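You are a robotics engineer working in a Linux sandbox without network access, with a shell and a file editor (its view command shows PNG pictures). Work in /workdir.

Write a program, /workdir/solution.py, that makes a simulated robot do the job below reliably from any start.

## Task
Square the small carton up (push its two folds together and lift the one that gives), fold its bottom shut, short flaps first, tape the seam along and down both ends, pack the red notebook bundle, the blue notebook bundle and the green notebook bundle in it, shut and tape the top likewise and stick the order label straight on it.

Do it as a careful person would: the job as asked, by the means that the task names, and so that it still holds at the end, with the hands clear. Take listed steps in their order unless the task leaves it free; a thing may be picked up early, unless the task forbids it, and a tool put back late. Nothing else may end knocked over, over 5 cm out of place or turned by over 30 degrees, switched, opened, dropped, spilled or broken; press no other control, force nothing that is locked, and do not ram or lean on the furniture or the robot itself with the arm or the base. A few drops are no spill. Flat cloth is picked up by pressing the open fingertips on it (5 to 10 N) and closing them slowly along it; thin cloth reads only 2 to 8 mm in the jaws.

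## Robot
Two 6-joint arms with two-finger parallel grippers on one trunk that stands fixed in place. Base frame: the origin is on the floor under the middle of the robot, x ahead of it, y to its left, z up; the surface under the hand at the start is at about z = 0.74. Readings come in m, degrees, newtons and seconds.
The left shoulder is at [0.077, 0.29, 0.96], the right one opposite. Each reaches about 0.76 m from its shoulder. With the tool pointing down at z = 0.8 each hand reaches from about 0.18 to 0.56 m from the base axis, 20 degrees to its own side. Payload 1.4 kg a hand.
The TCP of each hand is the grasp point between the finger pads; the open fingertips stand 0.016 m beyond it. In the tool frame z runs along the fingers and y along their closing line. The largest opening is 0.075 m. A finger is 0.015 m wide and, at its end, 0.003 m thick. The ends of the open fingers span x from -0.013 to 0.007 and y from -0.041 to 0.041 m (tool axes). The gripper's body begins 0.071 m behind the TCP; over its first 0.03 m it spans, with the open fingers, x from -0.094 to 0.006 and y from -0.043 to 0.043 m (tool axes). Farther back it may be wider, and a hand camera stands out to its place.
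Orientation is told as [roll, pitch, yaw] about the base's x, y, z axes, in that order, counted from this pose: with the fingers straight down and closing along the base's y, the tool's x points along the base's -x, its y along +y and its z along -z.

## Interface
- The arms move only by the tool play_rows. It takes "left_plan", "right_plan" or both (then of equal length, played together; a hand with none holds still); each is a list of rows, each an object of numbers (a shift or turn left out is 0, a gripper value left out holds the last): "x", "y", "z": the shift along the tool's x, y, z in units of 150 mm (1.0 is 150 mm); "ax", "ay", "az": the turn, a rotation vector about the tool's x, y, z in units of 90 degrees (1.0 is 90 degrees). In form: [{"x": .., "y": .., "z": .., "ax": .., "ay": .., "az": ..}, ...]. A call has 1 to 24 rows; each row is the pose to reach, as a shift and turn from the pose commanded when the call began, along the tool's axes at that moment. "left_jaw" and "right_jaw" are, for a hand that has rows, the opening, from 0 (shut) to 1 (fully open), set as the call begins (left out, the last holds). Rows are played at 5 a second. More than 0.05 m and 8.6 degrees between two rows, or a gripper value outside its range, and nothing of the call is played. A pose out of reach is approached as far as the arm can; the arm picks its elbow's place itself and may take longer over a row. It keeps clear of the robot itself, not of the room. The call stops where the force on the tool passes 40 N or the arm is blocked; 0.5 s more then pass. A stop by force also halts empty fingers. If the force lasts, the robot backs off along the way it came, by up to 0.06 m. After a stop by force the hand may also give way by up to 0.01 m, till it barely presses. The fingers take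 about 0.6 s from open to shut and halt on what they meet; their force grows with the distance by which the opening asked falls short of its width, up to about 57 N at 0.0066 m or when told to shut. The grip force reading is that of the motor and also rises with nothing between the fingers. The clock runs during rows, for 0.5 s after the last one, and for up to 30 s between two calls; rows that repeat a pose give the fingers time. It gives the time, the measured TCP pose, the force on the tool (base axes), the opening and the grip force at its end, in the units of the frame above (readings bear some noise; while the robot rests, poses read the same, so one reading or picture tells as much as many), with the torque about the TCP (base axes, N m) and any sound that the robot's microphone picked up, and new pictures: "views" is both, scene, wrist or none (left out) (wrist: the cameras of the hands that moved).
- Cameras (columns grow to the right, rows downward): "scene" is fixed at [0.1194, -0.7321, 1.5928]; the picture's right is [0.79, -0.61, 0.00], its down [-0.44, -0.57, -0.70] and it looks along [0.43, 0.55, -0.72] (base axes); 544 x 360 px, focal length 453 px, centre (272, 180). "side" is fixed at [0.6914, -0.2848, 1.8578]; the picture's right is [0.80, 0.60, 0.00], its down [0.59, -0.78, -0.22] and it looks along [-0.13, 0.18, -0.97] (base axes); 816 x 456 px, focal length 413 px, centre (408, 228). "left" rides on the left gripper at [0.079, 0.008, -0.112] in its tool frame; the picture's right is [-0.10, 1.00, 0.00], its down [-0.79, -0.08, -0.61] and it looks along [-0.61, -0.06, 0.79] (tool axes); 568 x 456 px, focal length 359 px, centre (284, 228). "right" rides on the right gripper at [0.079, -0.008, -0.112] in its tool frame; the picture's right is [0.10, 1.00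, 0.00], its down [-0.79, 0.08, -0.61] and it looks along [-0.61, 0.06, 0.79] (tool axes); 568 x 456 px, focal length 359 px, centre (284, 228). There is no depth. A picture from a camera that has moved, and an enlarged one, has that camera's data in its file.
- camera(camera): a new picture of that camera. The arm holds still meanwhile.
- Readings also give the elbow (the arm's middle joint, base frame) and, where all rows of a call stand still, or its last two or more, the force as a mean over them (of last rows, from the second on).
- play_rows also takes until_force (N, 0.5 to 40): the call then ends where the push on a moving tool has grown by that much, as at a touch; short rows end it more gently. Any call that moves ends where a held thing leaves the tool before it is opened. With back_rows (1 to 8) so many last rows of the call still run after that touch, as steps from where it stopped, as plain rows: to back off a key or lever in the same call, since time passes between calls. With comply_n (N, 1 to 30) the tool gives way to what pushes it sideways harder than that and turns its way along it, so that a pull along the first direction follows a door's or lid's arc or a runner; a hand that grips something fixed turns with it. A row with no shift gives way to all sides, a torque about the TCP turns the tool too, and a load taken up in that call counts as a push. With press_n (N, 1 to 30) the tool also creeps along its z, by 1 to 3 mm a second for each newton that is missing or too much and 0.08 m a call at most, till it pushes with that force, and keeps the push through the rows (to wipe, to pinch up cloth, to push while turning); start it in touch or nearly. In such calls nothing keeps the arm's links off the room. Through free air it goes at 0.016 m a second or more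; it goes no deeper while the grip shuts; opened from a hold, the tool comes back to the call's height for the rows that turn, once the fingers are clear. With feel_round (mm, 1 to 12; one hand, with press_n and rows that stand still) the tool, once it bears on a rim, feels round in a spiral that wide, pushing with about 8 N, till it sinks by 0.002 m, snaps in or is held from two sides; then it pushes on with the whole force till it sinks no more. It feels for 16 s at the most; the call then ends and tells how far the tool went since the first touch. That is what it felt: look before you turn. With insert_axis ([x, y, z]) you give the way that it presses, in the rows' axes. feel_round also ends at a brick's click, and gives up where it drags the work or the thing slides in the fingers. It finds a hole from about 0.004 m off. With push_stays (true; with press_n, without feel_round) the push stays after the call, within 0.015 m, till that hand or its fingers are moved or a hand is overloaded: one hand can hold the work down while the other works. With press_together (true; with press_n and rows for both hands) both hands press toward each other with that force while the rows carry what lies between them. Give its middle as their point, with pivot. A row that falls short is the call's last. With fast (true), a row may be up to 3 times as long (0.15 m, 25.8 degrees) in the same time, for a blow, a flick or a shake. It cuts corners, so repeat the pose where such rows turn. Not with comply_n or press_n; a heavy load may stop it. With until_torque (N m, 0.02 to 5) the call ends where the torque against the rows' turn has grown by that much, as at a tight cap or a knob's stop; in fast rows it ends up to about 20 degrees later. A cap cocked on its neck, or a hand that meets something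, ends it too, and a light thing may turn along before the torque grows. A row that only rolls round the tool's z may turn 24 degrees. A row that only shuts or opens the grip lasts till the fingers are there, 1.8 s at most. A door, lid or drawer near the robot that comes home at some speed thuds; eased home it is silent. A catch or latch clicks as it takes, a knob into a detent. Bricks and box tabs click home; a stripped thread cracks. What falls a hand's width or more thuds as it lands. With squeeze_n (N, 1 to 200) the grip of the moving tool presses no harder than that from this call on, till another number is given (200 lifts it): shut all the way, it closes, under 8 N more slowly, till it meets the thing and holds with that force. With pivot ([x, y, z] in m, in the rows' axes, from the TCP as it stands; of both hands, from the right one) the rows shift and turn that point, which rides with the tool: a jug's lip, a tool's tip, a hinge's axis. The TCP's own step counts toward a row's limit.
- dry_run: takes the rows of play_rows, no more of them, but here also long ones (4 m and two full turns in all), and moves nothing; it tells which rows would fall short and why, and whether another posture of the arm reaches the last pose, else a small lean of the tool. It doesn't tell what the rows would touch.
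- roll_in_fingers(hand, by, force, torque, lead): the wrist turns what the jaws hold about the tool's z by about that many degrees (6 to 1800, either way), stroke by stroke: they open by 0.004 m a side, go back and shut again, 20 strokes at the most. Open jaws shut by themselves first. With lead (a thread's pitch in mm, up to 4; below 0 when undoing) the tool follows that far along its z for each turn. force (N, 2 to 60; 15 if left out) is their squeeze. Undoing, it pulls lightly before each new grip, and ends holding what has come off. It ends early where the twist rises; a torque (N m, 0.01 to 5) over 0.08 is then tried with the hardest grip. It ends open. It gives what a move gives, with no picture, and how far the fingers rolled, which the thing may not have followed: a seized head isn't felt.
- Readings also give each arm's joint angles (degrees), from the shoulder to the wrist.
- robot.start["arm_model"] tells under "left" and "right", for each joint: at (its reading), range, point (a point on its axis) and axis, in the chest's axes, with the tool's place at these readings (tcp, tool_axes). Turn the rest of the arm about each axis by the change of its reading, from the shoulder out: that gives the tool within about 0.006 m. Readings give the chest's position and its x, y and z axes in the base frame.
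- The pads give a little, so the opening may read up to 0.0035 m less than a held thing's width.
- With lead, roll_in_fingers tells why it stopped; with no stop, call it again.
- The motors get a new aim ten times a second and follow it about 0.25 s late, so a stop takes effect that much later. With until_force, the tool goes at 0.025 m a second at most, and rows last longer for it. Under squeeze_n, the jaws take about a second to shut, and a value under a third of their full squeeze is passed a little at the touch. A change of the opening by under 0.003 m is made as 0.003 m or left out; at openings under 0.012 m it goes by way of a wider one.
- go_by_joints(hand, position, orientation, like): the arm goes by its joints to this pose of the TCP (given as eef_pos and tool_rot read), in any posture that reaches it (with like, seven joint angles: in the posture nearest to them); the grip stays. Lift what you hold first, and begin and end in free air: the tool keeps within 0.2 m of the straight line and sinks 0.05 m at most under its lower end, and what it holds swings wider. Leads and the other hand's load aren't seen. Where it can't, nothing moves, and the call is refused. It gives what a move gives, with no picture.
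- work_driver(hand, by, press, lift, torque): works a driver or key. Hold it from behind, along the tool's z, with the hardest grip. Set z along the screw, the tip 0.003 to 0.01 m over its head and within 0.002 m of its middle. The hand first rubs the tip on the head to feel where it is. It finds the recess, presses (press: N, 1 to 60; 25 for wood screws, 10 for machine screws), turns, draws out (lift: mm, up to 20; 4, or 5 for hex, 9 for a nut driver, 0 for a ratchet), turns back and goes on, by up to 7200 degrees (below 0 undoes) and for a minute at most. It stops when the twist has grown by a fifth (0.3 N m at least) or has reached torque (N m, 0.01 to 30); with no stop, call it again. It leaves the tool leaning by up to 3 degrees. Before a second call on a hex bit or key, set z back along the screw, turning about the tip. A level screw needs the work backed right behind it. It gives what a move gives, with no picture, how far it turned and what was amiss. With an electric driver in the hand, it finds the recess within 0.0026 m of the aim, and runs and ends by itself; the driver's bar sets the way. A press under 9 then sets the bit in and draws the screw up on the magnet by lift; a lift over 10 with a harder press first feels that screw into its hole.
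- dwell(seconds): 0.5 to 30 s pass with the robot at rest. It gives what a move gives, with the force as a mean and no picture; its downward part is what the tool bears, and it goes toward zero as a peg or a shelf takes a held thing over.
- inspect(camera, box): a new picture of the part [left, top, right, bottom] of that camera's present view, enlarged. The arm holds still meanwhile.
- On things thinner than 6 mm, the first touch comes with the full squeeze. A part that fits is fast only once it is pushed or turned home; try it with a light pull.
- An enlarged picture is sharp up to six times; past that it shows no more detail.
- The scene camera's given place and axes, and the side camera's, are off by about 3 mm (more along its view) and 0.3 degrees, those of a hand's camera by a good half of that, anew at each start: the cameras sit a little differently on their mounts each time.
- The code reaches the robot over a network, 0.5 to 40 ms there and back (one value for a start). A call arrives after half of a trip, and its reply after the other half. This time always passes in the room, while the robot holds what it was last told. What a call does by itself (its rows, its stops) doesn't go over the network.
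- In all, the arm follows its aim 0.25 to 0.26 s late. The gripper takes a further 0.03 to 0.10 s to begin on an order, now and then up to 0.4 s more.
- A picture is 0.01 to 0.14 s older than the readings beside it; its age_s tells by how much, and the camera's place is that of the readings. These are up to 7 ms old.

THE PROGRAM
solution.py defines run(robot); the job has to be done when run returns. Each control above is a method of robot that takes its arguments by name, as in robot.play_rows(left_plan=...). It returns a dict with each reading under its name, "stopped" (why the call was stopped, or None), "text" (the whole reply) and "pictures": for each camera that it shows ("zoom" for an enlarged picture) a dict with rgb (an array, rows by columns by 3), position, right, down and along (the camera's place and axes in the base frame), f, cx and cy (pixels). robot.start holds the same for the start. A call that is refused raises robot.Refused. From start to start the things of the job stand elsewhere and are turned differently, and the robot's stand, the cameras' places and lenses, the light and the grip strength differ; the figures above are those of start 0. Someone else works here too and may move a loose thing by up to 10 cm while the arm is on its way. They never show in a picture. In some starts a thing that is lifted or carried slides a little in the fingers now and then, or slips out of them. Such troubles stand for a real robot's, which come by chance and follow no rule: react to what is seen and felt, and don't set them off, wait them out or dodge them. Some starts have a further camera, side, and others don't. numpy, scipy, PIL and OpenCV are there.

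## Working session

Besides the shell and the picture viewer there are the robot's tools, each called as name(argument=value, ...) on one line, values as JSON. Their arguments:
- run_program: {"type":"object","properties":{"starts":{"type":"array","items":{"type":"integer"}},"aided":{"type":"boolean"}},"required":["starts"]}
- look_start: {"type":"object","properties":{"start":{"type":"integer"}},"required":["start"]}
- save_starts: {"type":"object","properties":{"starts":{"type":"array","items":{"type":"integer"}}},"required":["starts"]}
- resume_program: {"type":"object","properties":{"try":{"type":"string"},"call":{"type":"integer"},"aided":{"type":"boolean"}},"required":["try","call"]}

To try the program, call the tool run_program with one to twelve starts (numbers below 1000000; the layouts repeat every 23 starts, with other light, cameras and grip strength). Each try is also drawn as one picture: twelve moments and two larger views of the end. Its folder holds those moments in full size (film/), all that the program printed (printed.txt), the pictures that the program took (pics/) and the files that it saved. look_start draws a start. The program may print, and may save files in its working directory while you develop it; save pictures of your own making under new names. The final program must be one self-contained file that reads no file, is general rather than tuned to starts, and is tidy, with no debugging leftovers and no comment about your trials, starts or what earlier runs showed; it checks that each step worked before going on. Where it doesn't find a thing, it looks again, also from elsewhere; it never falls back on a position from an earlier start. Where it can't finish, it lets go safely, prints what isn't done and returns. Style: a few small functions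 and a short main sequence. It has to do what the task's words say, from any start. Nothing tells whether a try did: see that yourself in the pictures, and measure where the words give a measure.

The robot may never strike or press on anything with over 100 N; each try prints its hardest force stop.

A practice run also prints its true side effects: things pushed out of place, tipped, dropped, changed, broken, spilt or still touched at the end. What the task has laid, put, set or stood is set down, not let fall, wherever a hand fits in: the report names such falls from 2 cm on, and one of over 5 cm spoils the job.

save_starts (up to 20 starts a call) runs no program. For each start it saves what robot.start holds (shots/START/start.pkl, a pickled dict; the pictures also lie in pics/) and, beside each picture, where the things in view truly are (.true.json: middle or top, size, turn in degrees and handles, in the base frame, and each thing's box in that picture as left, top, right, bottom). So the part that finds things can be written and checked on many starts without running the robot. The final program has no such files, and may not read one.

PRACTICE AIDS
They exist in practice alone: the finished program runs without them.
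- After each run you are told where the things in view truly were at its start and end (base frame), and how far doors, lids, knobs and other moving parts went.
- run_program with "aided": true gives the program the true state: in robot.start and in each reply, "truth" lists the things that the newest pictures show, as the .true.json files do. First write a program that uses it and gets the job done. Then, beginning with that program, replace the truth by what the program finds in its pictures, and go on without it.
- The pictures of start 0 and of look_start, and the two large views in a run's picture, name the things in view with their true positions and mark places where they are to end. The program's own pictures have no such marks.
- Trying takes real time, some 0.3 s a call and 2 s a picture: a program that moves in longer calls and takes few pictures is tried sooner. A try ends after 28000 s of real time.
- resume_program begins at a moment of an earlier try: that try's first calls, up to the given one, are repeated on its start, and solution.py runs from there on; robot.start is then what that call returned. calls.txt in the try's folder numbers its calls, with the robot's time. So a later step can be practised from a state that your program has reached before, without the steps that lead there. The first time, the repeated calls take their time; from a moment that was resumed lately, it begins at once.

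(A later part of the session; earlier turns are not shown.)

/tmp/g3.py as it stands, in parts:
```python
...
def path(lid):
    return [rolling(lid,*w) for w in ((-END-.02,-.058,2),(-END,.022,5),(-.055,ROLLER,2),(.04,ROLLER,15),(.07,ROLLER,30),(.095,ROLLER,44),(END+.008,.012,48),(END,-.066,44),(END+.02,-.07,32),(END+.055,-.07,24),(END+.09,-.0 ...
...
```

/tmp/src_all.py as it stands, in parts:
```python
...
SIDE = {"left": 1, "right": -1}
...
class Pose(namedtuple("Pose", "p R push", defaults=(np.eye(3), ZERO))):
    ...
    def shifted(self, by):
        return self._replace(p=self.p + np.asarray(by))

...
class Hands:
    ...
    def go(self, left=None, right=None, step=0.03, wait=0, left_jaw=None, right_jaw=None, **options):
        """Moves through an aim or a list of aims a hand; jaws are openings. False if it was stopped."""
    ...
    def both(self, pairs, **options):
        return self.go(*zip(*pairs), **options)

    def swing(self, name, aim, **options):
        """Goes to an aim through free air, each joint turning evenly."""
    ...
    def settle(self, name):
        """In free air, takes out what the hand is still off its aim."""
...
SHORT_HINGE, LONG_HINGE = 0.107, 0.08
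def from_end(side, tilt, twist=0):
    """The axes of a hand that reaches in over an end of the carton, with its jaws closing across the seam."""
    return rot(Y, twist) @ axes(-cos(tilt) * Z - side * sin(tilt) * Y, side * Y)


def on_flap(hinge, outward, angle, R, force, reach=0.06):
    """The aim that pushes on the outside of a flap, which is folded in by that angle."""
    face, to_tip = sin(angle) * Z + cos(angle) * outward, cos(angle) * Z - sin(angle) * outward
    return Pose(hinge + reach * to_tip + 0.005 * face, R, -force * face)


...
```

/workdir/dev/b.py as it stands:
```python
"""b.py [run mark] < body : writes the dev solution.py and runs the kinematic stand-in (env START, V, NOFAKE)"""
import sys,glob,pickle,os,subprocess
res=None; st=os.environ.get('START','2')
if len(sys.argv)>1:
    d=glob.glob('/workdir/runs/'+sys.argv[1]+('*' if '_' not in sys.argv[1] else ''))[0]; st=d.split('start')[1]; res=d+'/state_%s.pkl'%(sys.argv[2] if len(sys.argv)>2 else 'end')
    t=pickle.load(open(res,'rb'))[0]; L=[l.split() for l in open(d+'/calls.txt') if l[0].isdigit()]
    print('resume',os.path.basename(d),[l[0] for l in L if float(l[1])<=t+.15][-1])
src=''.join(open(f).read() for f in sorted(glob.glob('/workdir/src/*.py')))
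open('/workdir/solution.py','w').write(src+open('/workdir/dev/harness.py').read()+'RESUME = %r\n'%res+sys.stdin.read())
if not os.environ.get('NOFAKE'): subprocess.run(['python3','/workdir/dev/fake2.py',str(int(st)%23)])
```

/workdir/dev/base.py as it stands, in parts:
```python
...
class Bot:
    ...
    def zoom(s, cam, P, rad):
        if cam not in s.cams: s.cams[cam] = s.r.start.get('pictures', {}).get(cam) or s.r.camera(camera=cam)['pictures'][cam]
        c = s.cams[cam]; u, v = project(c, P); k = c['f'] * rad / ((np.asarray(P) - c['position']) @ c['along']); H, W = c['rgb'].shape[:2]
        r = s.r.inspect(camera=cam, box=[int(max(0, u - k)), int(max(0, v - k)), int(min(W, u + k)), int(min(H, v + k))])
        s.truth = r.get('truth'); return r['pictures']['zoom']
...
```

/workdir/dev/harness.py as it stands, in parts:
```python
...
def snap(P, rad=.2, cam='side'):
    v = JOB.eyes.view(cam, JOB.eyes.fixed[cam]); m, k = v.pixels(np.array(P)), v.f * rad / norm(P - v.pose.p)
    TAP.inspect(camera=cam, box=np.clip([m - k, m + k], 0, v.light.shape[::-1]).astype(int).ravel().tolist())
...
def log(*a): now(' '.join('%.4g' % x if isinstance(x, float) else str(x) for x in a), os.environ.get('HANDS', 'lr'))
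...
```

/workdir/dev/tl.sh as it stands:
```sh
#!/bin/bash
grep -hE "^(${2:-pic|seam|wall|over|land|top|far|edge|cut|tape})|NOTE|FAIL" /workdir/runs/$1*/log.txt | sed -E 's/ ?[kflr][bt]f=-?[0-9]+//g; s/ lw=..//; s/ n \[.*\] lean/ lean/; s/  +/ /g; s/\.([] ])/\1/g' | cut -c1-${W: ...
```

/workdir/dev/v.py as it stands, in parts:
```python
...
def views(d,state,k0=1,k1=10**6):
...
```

```bash
cd /workdir && cat > /tmp/b1.py <<'E'
def body(job):
    lid=job.lid; fold=115
    def folded(angle, force):
        return [lid @ on_flap(side * SHORT_HINGE * Y - 0.004 * Z, side * Y, angle, from_end(side, 45), force)
                for side in SIDE.values()]
    for name, aim in zip(SIDE, folded(-40, 0)):
        job.hands.swing(name, aim.shifted(0.05 * Z), **{name + "_jaw": 0})
    job.hands.both([folded(-20, 0), folded(0, 0), folded(10,2), folded(25,2)], step=0.01); log('25')
    for a in (40,55,70,85,100,115):
        job.hands.both([folded(a,2)], step=0.01); log(str(a))
        if a in (40,70): snap(lid.p,.2,'scene')
E
NOFAKE=1 python3 dev/b.py 084_start129 4 < /tmp/b1.py
```

```text
resume 084_start129 226
```

resume_program(try="084_start129", call=226, aided=true)

```text
start 129: the program ran to its end; ended at 349 s after 11 calls; force stops 0; side effects: order carton right is still touched; order carton left bottom is still touched; order carton right bottom is still touched; picture: runs/085_start129/film.png
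truly, at the start (base frame, m): small carton middle [0.506, -0.133, 0.742], turned -69.0 degrees; notebook bundle middle [0.481, 0.057, 0.786], turned -80.0 degrees; small carton inside top [0.46, -0.15, 0.823], turned -69.0 degrees; notebook bundle middle [0.51, 0.155, 0.786], turned -96.0 degrees; notebook bundle middle [0.504, 0.302, 0.786], turned 67.0 degrees; order label middle [0.777, 0.134, 0.815], turned -112.0 degrees; small carton left bottom flap middle [0.409, -0.137, 0.748], turned to 0.0 degrees (shut 90.0, open 0.0); small carton front bottom flap middle [0.416, -0.167, 0.742], turned to 0.0 degrees (shut 90.0, open 0.0); small carton left wall middle [0.495, -0.104, 0.748], turned to 2.0 degrees (shut 90.0, open 0.0); small carton back bottom flap middle [0.473, -0.316, 0.751], turned to 0.0 degrees (shut 90.0, open 0.0); small carton left top flap middle [0.582, -0.072, 0.748], turned to 0.0 degrees (shut 90.0, open 0.0); small carton front top flap middle [0.596, -0.098, 0.742], turned to 0.0 degrees (shut 90.0, open 0.0); small carton back wall middle [0.563, -0.282, 0.751], turned to 178.0 degrees (shut 90.0, open 0.0)
truly, at the end (base frame, m): small carton middle [0.433, -0.012, 0.875], turned -93.0 degrees; notebook bundle middle [0.429, 0.23, 0.786], turned -90.0 degrees; small carton inside top [0.516, -0.015, 0.923], turned -93.0 degrees; notebook bundle middle [0.512, 0.16, 0.786], turned -95.0 degrees; notebook bundle middle [0.504, 0.302, 0.786], turned 67.0 degrees; order label middle [0.777, 0.134, 0.815], turned -112.0 degrees; small carton left bottom flap middle [0.513, 0.048, 0.943], turned to 65.3 degrees (shut 90.0, open 0.0); small carton right bottom flap middle [0.51, -0.136, 0.966], turned to 4.6 degrees (shut 90.0,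 open 0.0); small carton right wall middle [0.508, -0.139, 0.874], turned to 81.2 degrees (shut 90.0, open 0.0); small carton left wall middle [0.519, 0.084, 0.874], turned to 81.2 degrees (shut 90.0, open 0.0); small carton front bottom flap middle [0.424, -0.011, 0.971], turned to -15.2 degrees (shut 90.0, open 0.0); small carton back bottom flap middle [0.596, -0.043, 0.969], turned to -0.4 degrees (shut 90.0, open 0.0); small carton back wall middle [0.594, -0.043, 0.872], turned to 98.8 degrees (shut 90.0, open 0.0); small carton right top flap middle [0.506, -0.141, 0.782], turned to -3.4 degrees (shut 90.0, open 0.0); small carton left top flap middle [0.516, 0.083, 0.782], turned to 2.6 degrees (shut 90.0, open 0.0); small carton front top flap middle [0.425, -0.011, 0.78], turned to -9.1 degrees (shut 90.0, open 0.0)
truly, parts that move: small carton left bottom flap turns from 90 (shut) to 0 (open) degrees: 0 at the start, 0 to 65.3 on the way, 65.3 at the end; small carton front bottom flap turns from 90 (shut) to 0 (open) degrees: 0 at the start, -15.2 to 0 on the way, -15.2 at the end; small carton left wall turns from 90 (shut) to 0 (open) degrees: 2 at the start, 2 to 135 on the way, 81.2 at the end; small carton back bottom flap turns from 90 (shut) to 0 (open) degrees: 0 at the start, -0.4 to 0 on the way, -0.4 at the end; small carton left top flap turns from 90 (shut) to 0 (open) degrees: 0 at the start, 0 to 2.6 on the way, 2.6 at the end; small carton front top flap turns from 90 (shut) to 0 (open) degrees: 0 at the start, -9.1 to 0.1 on the way, -9.1 at the end; small carton back wall turns from 90 (shut) to 0 (open) degrees: 178 at the start, 45 to 178 on the way, 98.8 at the end; small carton back top flap turns from 90 (shut) to 0 (open) degrees: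 0 at the start, 0 to 18.3 on the way, 18.3 at the end
```

```bash
cd /workdir && cat runs/085*/log.txt | sed -E 's/  +/ /g' | cut -c1-200; python3 - <<'E'
import cv2,glob,numpy as np
F=sorted(glob.glob('/workdir/runs/085*/pics/*zoom.png'))[-2:]
cv2.imwrite('/tmp/m.png',np.hstack([cv2.resize(cv2.imread(f),(480,480)) for f in F]))
E
```

```text
25 lbf=28 lw=82 rbf=14 [ 0.479 -0.036 0.876] (1.0, 90) l [0.483 0.055 0.988] e[ 6. 15. 4.] F[-3. 6. 1.] r [ 0.466 -0.142 0.975] e[ -9. -11. -9.] F[ 3. -6. 2.]
40 fbf=-6 lbf=40 lw=79 rbf=14 [ 0.482 -0.033 0.876] (0.0, 90) l [0.483 0.047 0.981] e[ 6. 20. 4.] F[4. 5. 6.] r [ 0.465 -0.14 0.966] e[-11. -22. -12.] F[-1. -8. 2.]
55 fbf=-9 lbf=48 lw=79 rbf=12 [ 0.49 -0.029 0.876] (-2.0, 90) l [0.491 0.043 0.976] e[14. 28. 9.] F[3. 8. 7.] r [ 0.461 -0.137 0.951] e[-15. -31. -15.] F[-1. -9. 4.]
70 fbf=-12 lbf=55 lw=79 rbf=8 [ 0.498 -0.029 0.876] (-2.0, 90) l [0.499 0.038 0.97 ] e[22. 31. 16.] F[ 5. 9. 11.] r [ 0.461 -0.138 0.934] e[-15. -40. -19.] F[ -3. -10. 4.]
85 fbf=-13 ftf=-5 lbf=58 lw=79 rbf=9 [ 0.506 -0.029 0.875] (-2.0, 91) l [0.506 0.035 0.966] e[29. 32. 27.] F[ 2. 11. 13.] r [ 0.469 -0.137 0.93 ] e[ -7. -44. -9.] F[ 2. -12. 10.]
100 ktf=18 fbf=-15 lbf=61 lw=79 rbf=7 [ 0.512 -0.029 0.874] (-2.0, 91) l [0.512 0.033 0.961] e[35. 31. 39.] F[ 2. 9. 15.] r [ 0.476 -0.137 0.927] e[ -0. -45. 5.] F[ 3. -11. 14.]
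115 fbf=-15 ftf=-9 lbf=65 lw=81 rbf=4 rtf=-3 [ 0.514 -0.028 0.874] (-3.0, 91) l [0.515 0.033 0.958] e[38. 28. 50.] F[ 2. 6. 17.] r [ 0.479 -0.137 0.926] e[ 3. -41. 19.] F[ -1. -11. 18.]
```

View /tmp/m.png

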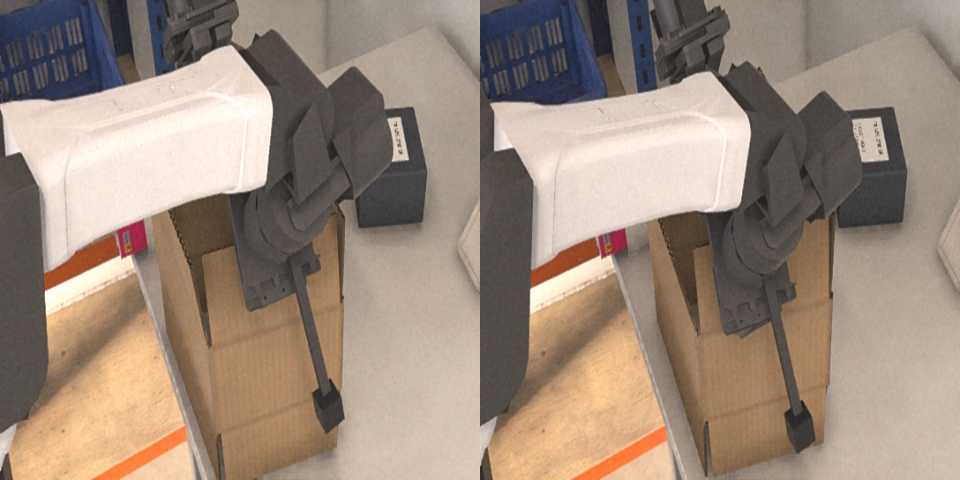

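```bash
cd /workdir && cat > /tmp/b1.py <<'E'
def body(job):
    lid=job.lid; fold=115
    def folded(angle, force):
        return [lid @ on_flap(side * SHORT_HINGE * Y - 0.004 * Z, side * Y, angle, from_end(side, 45), force)
                for side in SIDE.values()]
    for name, aim in zip(SIDE, folded(-40, 0)):
        job.hands.swing(name, aim.shifted(0.05 * Z), **{name + "_jaw": 0})
    job.hands.go(*folded(-20, 0)); log('-20')
    for name in SIDE: job.hands.settle(name)
    log('set'); print(job.hands.right.q,job.hands.left.q)
    job.hands.both([folded(0, 0)], step=0.01); log('0')
    for a in (10,25,40,55,70,85,100,115):
        job.hands.both([folded(a,3)], step=0.01); log(str(a))
E
NOFAKE=1 python3 dev/b.py 084_start129 4 < /tmp/b1.py
```

```text
resume 084_start129 226
```

resume_program(try="084_start129", call=226, aided=true)

```text
start 129: the program ran to its end; ended at 355 s after 18 calls; force stops 0; side effects: order carton left bottom is still touched; order carton right bottom is still touched; picture: runs/086_start129/film.png
truly, at the start (base frame, m): small carton middle [0.506, -0.133, 0.742], turned -69.0 degrees; notebook bundle middle [0.481, 0.057, 0.786], turned -80.0 degrees; small carton inside top [0.46, -0.15, 0.823], turned -69.0 degrees; notebook bundle middle [0.51, 0.155, 0.786], turned -96.0 degrees; notebook bundle middle [0.504, 0.302, 0.786], turned 67.0 degrees; order label middle [0.777, 0.134, 0.815], turned -112.0 degrees; small carton left bottom flap middle [0.409, -0.137, 0.748], turned to 0.0 degrees (shut 90.0, open 0.0); small carton front bottom flap middle [0.416, -0.167, 0.742], turned to 0.0 degrees (shut 90.0, open 0.0); small carton left wall middle [0.495, -0.104, 0.748], turned to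 2.0 degrees (shut 90.0, open 0.0); small carton back bottom flap middle [0.473, -0.316, 0.751], turned to 0.0 degrees (shut 90.0, open 0.0); small carton left top flap middle [0.582, -0.072, 0.748], turned to 0.0 degrees (shut 90.0, open 0.0); small carton front top flap middle [0.596, -0.098, 0.742], turned to 0.0 degrees (shut 90.0, open 0.0); small carton back wall middle [0.563, -0.282, 0.751], turned to 178.0 degrees (shut 90.0, open 0.0)
truly, at the end (base frame, m): small carton middle [0.397, -0.048, 0.876], turned -89.0 degrees; notebook bundle middle [0.429, 0.23, 0.786], turned -90.0 degrees; small carton inside top [0.478, -0.047, 0.926], turned -89.0 degrees; notebook bundle middle [0.512, 0.16, 0.786], turned -95.0 degrees; notebook bundle middle [0.504, 0.302, 0.786], turned 67.0 degrees; order label middle [0.777, 0.134, 0.815], turned -112.0 degrees; small carton left bottom flap middle [0.477, 0.029, 0.907], turned to 120.9 degrees (shut 90.0, open 0.0); small carton right bottom flap middle [0.48, -0.122, 0.912], turned to 113.6 degrees (shut 90.0, open 0.0); small carton left wall middle [0.477, 0.064, 0.876], turned to 89.3 degrees (shut 90.0, open 0.0); small carton right wall middle [0.48, -0.16, 0.876], turned to 89.3 degrees (shut 90.0, open 0.0); small carton back wall middle [0.56, -0.048, 0.876], turned to 90.7 degrees (shut 90.0, open 0.0); small carton back bottom flap middle [0.56, -0.048, 0.973], turned to 0.0 degrees (shut 90.0, open 0.0); small carton front bottom flap middle [0.397, -0.048, 0.973], turned to 0.0 degrees (shut 90.0, open 0.0); small carton left top flap middle [0.477, 0.064, 0.784], turned to 0.1 degrees (shut 90.0, open 0.0); small carton right top flap middle [0.48, -0.16, 0.784], turned to -0.0 degrees (shut 90.0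, open 0.0); small carton back top flap middle [0.559, -0.048, 0.78], turned to 1.8 degrees (shut 90.0, open 0.0)
truly, parts that move: small carton left bottom flap turns from 90 (shut) to 0 (open) degrees: 0 at the start, 0 to 120.9 on the way, 120.9 at the end; small carton front bottom flap turns from 90 (shut) to 0 (open) degrees: 0 at the start, 0 to 0 on the way, 0 at the end; small carton left wall turns from 90 (shut) to 0 (open) degrees: 2 at the start, 2 to 89.6 on the way, 89.3 at the end; small carton back bottom flap turns from 90 (shut) to 0 (open) degrees: 0 at the start, 0 to 0 on the way, 0 at the end; small carton left top flap turns from 90 (shut) to 0 (open) degrees: 0 at the start, 0 to 0.1 on the way, 0.1 at the end; small carton front top flap turns from 90 (shut) to 0 (open) degrees: 0 at the start, -1.4 to 0 on the way, -1.1 at the end; small carton back wall turns from 90 (shut) to 0 (open) degrees: 178 at the start, 90.4 to 178 on the way, 90.7 at the end; small carton right bottom flap turns from 90 (shut) to 0 (open) degrees: 1 at the start, 1 to 113.6 on the way, 113.6 at the end
```

```bash
cd /workdir && cat runs/086*/log.txt | sed -E 's/  +/ /g' | cut -c1-200
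```

```text
-20 lw=89 [ 0.478 -0.048 0.876] (1.0, 90) l [0.48 0.09 0.981] e[ 3. 4. -2.] F[ 3. -0. 1.] r [ 0.471 -0.178 0.978] e[-4. -0. -5.] F[-4. 0. -1.]
set lw=89 [ 0.478 -0.048 0.876] (1.0, 90) l [0.479 0.087 0.984] e[1. 0. 1.] F[ 1. 0. -1.] r [ 0.476 -0.177 0.985] e[1. 0. 2.] F[-4. -0. -2.]
[ 3.501 31.183 67.669 77.069 45.063 -84.357] [ 16.565 35.21 60.222 68.907 47.44 -67.947]
0 lbf=4 lw=89 rbf=4 [ 0.478 -0.048 0.876] (1.0, 90) l [0.48 0.072 0.991] e[3. 6. 3.] F[-6. 3. -3.] r [ 0.479 -0.163 0.993] e[ 4. -6. 5.] F[-2. -2. -3.]
10 lbf=17 lw=89 rbf=18 [ 0.478 -0.048 0.876] (1.0, 90) l [0.474 0.058 0.992] e[-3. 2. 4.] F[-5. 6. -0.] r [ 0.476 -0.147 0.995] e[ 1. -0. 7.] F[ 6. -4. 4.]
25 lbf=28 lw=89 rbf=29 [ 0.477 -0.048 0.876] (1.0, 90) l [0.474 0.043 0.991] e[-3. 3. 6.] F[-2. 5. 2.] r [ 0.477 -0.135 0.991] e[ 1. -3. 6.] F[ 4. -4. 4.]
40 lbf=43 lw=89 rbf=41 [ 0.477 -0.048 0.876] (1.0, 90) l [0.473 0.029 0.98 ] e[-4. 2. 3.] F[2. 4. 3.] r [ 0.475 -0.122 0.982] e[-0. -4. 5.] F[ 2. -4. 2.]
55 lbf=56 lw=89 rbf=52 [ 0.477 -0.048 0.876] (1.0, 90) l [0.474 0.02 0.971] e[-3. 4. 4.] F[-5. 5. 4.] r [ 0.476 -0.114 0.974] e[ 0. -7. 7.] F[ 1. -5. 5.]
70 lbf=73 lw=89 rbf=71 [ 0.477 -0.048 0.876] (1.0, 90) l [0.474 0.011 0.956] e[-3. 4. 3.] F[1. 2. 5.] r [ 0.476 -0.104 0.958] e[ 1. -6. 4.] F[ 1. -3. 5.]
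85 lbf=90 lw=89 rbf=87 [ 0.478 -0.048 0.876] (1.0, 90) l [0.474 0.008 0.94 ] e[-2. 6. 2.] F[0. 3. 6.] r [ 0.477 -0.1 0.943] e[ 1. -7. 5.] F[ 3. -3. 6.]
100 lbf=103 lw=89 rbf=100 [ 0.478 -0.048 0.876] (1.0, 90) l [0.48 0.002 0.926] e[3. 1. 4.] F[1. 0. 4.] r [ 0.481 -0.094 0.93 ] e[ 5. -1. 7.] F[ 1. -0. 4.]
115 lbf=120 lw=89 rbf=113 [ 0.478 -0.048 0.876] (1.0, 90) l [0.481 0.009 0.907] e[4. 4. 0.] F[ 3. -3. 3.] r [ 0.482 -0.097 0.914] e[ 6. -1. 7.] F[-0. 2. 4.]
```

```bash
cd /workdir && cat dev/v.py dev/ed.py; grep -E '^(top|far|edge)' runs/084_start120/log.txt | sed -E 's/ ?[kflr][bt]f=-?[0-9]+//g; s/  +/ /g' | cut -c1-170; python3 - <<'E'
import sys; sys.path.insert(0,'/workdir/dev')
from v import *
job,V=views('084_start118','end')
A=[v for v in V if 'hold_flaps_down' in v.stack][:2]+[v for v in V if v.stack[-2:]==['bring_gun','take'] ][:2]
ims=[np.where(v.clear[...,None],v.rgb,v.rgb//2) for v in A]
cv2.imwrite('/tmp/m.png',np.vstack([np.hstack(ims[:2]),np.hstack(ims[2:])])[...,::-1])
E
```

```text
"""views of a run as the program had them: views(dir, state, first call, last call)"""
import sys; sys.path.insert(0,'/workdir/dev')
from lib import *
from reb import pic
def views(d,state,k0=1,k1=10**6):
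    d='/workdir/runs/'+d; job=loadjob(d+'/state_%s.pkl'%state if '/' not in state else state); H=pickle.load(open(d+'/hist.pkl','rb')); out=[]
    num=lambda f:int(f.split('/')[-1].split('_')[0]); F=[f for f in sorted(glob.glob(d+'/pics/*.png'),key=num) if num(f)]
    tm=dict(zip(map(num,F[::-1]),[float(l.split()[1]) for l in open(d+'/calls.txt') if l[0].isdigit() and ('camera' in l or 'inspect' in l)][::-1]))
    for f in F:
        k,name=f.split('/')[-1][:-4].split('_'); k=int(k)
        if not k0<=k<=k1: continue
        p=pic(f)
        if name=='zoom': name=min(job.eyes.fixed,key=lambda c:norm(np.subtract(job.eyes.fixed[c]['position'],p['position'])))
        h=[h for h in H if h[0]<=tm[k]+.05 and 'left_width' in h[3]][-1]
        for a in SIDE: job.hands[a].aim=job.hands[a].aim.pushing(ZERO); job.hands[a].read(h[3])
        v=job.eyes.view(name,p); v.rgb=p['rgb']; v.k=k; v.t=tm[k]; v.stack=h[1]; v.T={}
        for g in H:
            if g[0]<=tm[k]+.05: v.T.update({t['name']:t for t in g[2]})
        out.append(v)
    return job,out
def over(v,parts,col=(0,255,0),im=None):
    im=v.rgb.copy() if im is None else im
    for p in parts: cv2.polylines(im,[cv2.convexHull(np.int32(v.pixels(p)))],True,col)
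    return im
def tgun(t):
    def mk(x,R): return Pose(np.array(t['centre'])+x[:3],rot(x[3:],57.3)@R)@Pose(-np.array([-.137,.06,0]))
    def res(x,R):
        P=mk(x,R); a=P.R[:,0]; h=abs(P.R[2])@[.307,.125,.058]
        return np.r_[x[:3]*1e3,(P.at([-.23,.0435,0])-t['handles'][0])*1e3,np.degrees(np.arccos(np.clip(P.R[2,2],-1,1)))-t['tilt'],57*(a[1]*cos(t['yaw'])-a[0]*sin(t['yaw'])),(h-np.ptp(t['foot_top_z']))*500 if 'foot_top_z' in t else 0,1e3*min(0,P.at(GUN_ROLL)[:,2].min()-.737)]
    S=[(least_squares(res,np.r_[0,0,0,.01,.01,.01],args=(R,),x_scale=[.001]*3+[.1]*3),R) for R in [rot(Z,t['yaw'])@rot(Y,np.degrees(np.arcsin(unit(np.subtract(t['handles'][0],t['centre']))[2])))@rot(X,a*np.clip(t['tilt'],3,177)) for a in (1,-1)]]
    s,R=min(S,key=lambda s:s[0].cost); return mk(s.x,R)
def sub(f,a,b):
    import glob; f=glob.glob('/workdir/src/%s_*.py'%f)[0] if str(f).isdigit() else '/workdir/'+f
    s=open(f).read(); assert s.count(a)==1,(f,a,s.count(a)); open(f,'w').write(s.replace(a,b))
def put(text):
    """replaces top-level functions/classes of the same name"""
    import glob,re
    for blk in re.split(r'\n\n\n(?=def |class )',text.strip('\n')):
        name=re.match(r'(?:def|class) (\w+)',blk).group(1); hit=0
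        for f in glob.glob('/workdir/src/*.py'):
            s=open(f).read(); m=re.search(r'^(?:def|class) %s\b.*?(?=\n\n\n|\n?\Z)'%name,s,re.S|re.M)
            if m: open(f,'w').write(s[:m.start()]+blk+s[m.end():]); hit=1; last=(f,blk)
        if not hit:
            s=open(last[0]).read(); open(last[0],'w').write(s.replace(last[1],last[1]+'\n\n\n'+blk)); last=(last[0],blk)
def drop(*names):
    import glob,re
    for f in glob.glob('/workdir/src/*.py'):
        s=open(f).read()
        for name in names: s=re.sub(r'\n\n\n(?:def|class) %s\b.*?(?=\n\n\n|\n?\Z)'%name,'',s,flags=re.S)
        open(f,'w').write(s)
top aim [ -0. -60. 12.] read [ 9. -40. 12.] true [ 0. -35. 15.] n [-0.99 -0.04 -0.11] lean 0 c [ -7. -2. -58.] REL [ 7. -34. 15.] lw=87 rip
far aim [ 0. 98. 12.] read [ 15. 101. 12.] true [ 7. 103. 13.] n [-0.99 -0.07 -0.12] lean 41 c [ -7. -2. -58.] REL [ 15. 104. 13.] lw=87 riprip, rip
edge aim [ 0. 132. -25.] read [ 1. 130. -29.] true [ -5. 135. -28.] n [-0.99 -0.08 -0.08] lean 47 c [ -7. -2. -58.] REL [ 3. 136. -28.] lw=87 
top aim [ -0. -60. 12.] read [ 6. -43. 11.] true [ 2. -40. 14.] n [-1. -0.04 -0.04] lean 1 c [ -3. -2. -57.] REL [ 5. -38. 13.] lw=88 rip
far aim [ 0. 98. 12.] read [ 10. 104. 12.] true [ 6. 105. 14.] n [-1. -0.03 -0.05] lean 39 c [ -3. -2. -57.] REL [ 10. 107. 13.] lw=88 rip, rip, rip
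edge aim [ -0. 132. -25.] read [ -2. 126. -27.] true [ -3. 129. -26.] n [-1. -0.02 -0.03] lean 47 c [ -3. -2. -57.] REL [ 2. 131. -27.] lw=88 
top aim [ 0. -60. 12.] read [ 8. -45. 13.] true [ 2. -43. 14.] n [-1. -0.03 -0.04] lean 1 c [ -1. -2. -57.] REL [ 3. -42. 13.] lw=88 rip
far aim [ 0. 98. 12.] read [11. 99. 13.] true [ 7. 98. 14.] n [-1. -0.03 -0.05] lean 41 c [ -1. -2. -57.] REL [ 9. 99. 13.] lw=88 rip, rip, rip
edge aim [ 0. 132. -25.] read [ -2. 126. -28.] true [ -5. 126. -28.] n [-1. -0.02 -0.02] lean 47 c [ -1. -2. -57.] REL [ -3. 128. -29.] lw=88 
top aim [ -0. -60. 12.] read [ 6. -35. 14.] true [ -2. -34. 14.] n [-1. -0.02 -0.01] lean -1 c [ -2. -0. -57.] REL [ -1. -33. 13.] lw=88 rip
far aim [-0. 98. 12.] read [-13. 135. -30.] true [-20. 139. -34.] n [-0.99 -0.05 0.09] lean 35 c [ -1. -1. -57.] REL [-16. 140. -35.] lw=88 rip, rip, rip
edge aim [ 0. 132. -25.] read [ 14. 145. -18.] true [ 9. 147. -19.] n [-1. -0.02 -0.03] lean 46 c [ -1. -1. -57.] REL [ 13. 148. -20.] lw=88 
top aim [ 0. -60. 12.] read [ 5. -37. 13.] true [ 0. -35. 14.] n [-1. -0.03 -0.02] lean -0 c [ -1. -2. -57.] REL [ 1. -33. 13.] lw=88 rip
far aim [-0. 98. 12.] read [-27. 133. -39.] true [-32. 136. -44.] n [-0.99 -0.05 0.12] lean 35 c [ -1. -2. -57.] REL [-31. 138. -45.] lw=88 rip, rip, rip
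edge aim [ 0. 132. -25.] read [ 12. 143. -20.] true [ 9. 146. -21.] n [-1. -0.02 -0.02] lean 46 c [ -1. -2. -57.] REL [ 10. 148. -22.] lw=88 Traceback (most recent call last):
  File "<stdin>", line 6, in <module>
    return _nx.concatenate(arrs, 1, dtype=dtype, casting=casting)
           ~~~~~~~~~~~~~~~^^^^^^^^^^^^^^^^^^^^^^^^^^^^^^^^^^^^^^^
ValueError: need at least one array to concatenate
```

View /tmp/m.png

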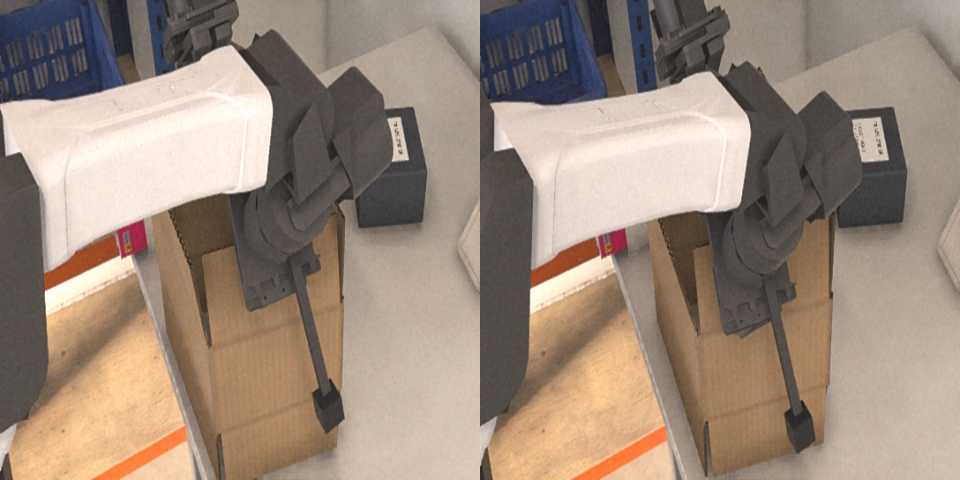

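```bash
cd /workdir && for k in land top far; do echo -n "$k: "; grep -h "^$k" runs/084*/log.txt | python3 -c "
import sys,re
print(*[int(float(re.search(r'read \[(.*?)\]',l)[1].split()[1])) for l in sys.stdin])"; done; python3 - <<'E'
import sys; sys.path.insert(0,'/workdir/dev')
from v import *
job,V=views('084_start118','end')
A=[v for v in V if 'hold_flaps_down' in v.stack][:2]+[v for v in V if 'bring_gun' in v.stack and v.camera=='left'][:2]
ims=[np.where(v.clear[...,None],v.rgb,v.rgb//2) for v in A]
cv2.imwrite('/tmp/m.png',np.vstack([np.hstack(ims[:2]),np.hstack(ims[2:])])[...,::-1])
E
```

```text
land: -97 -99 -102 -101 -101 -98 -98 -99 -102 -97 -97 -100 -104 -93 -103 -104 -95 -98 -94 -102 -101 -100 -103 -93 -101 -103 -103 -101 -101 -101
top: -44 -41 -47 -42 -46 -37 -40 -43 -45 -35 -37 -45 -51 -30 -48 -50 -39 -42 -37 -49 -47 -53 -49 -36 -49 -48 -51 -47 -50 -45
far: 98 100 98 98 104 105 101 104 99 135 133 97 97 103 101 96 103 97 105 101 96 97 97 100 97 97 95 94 94 96
```

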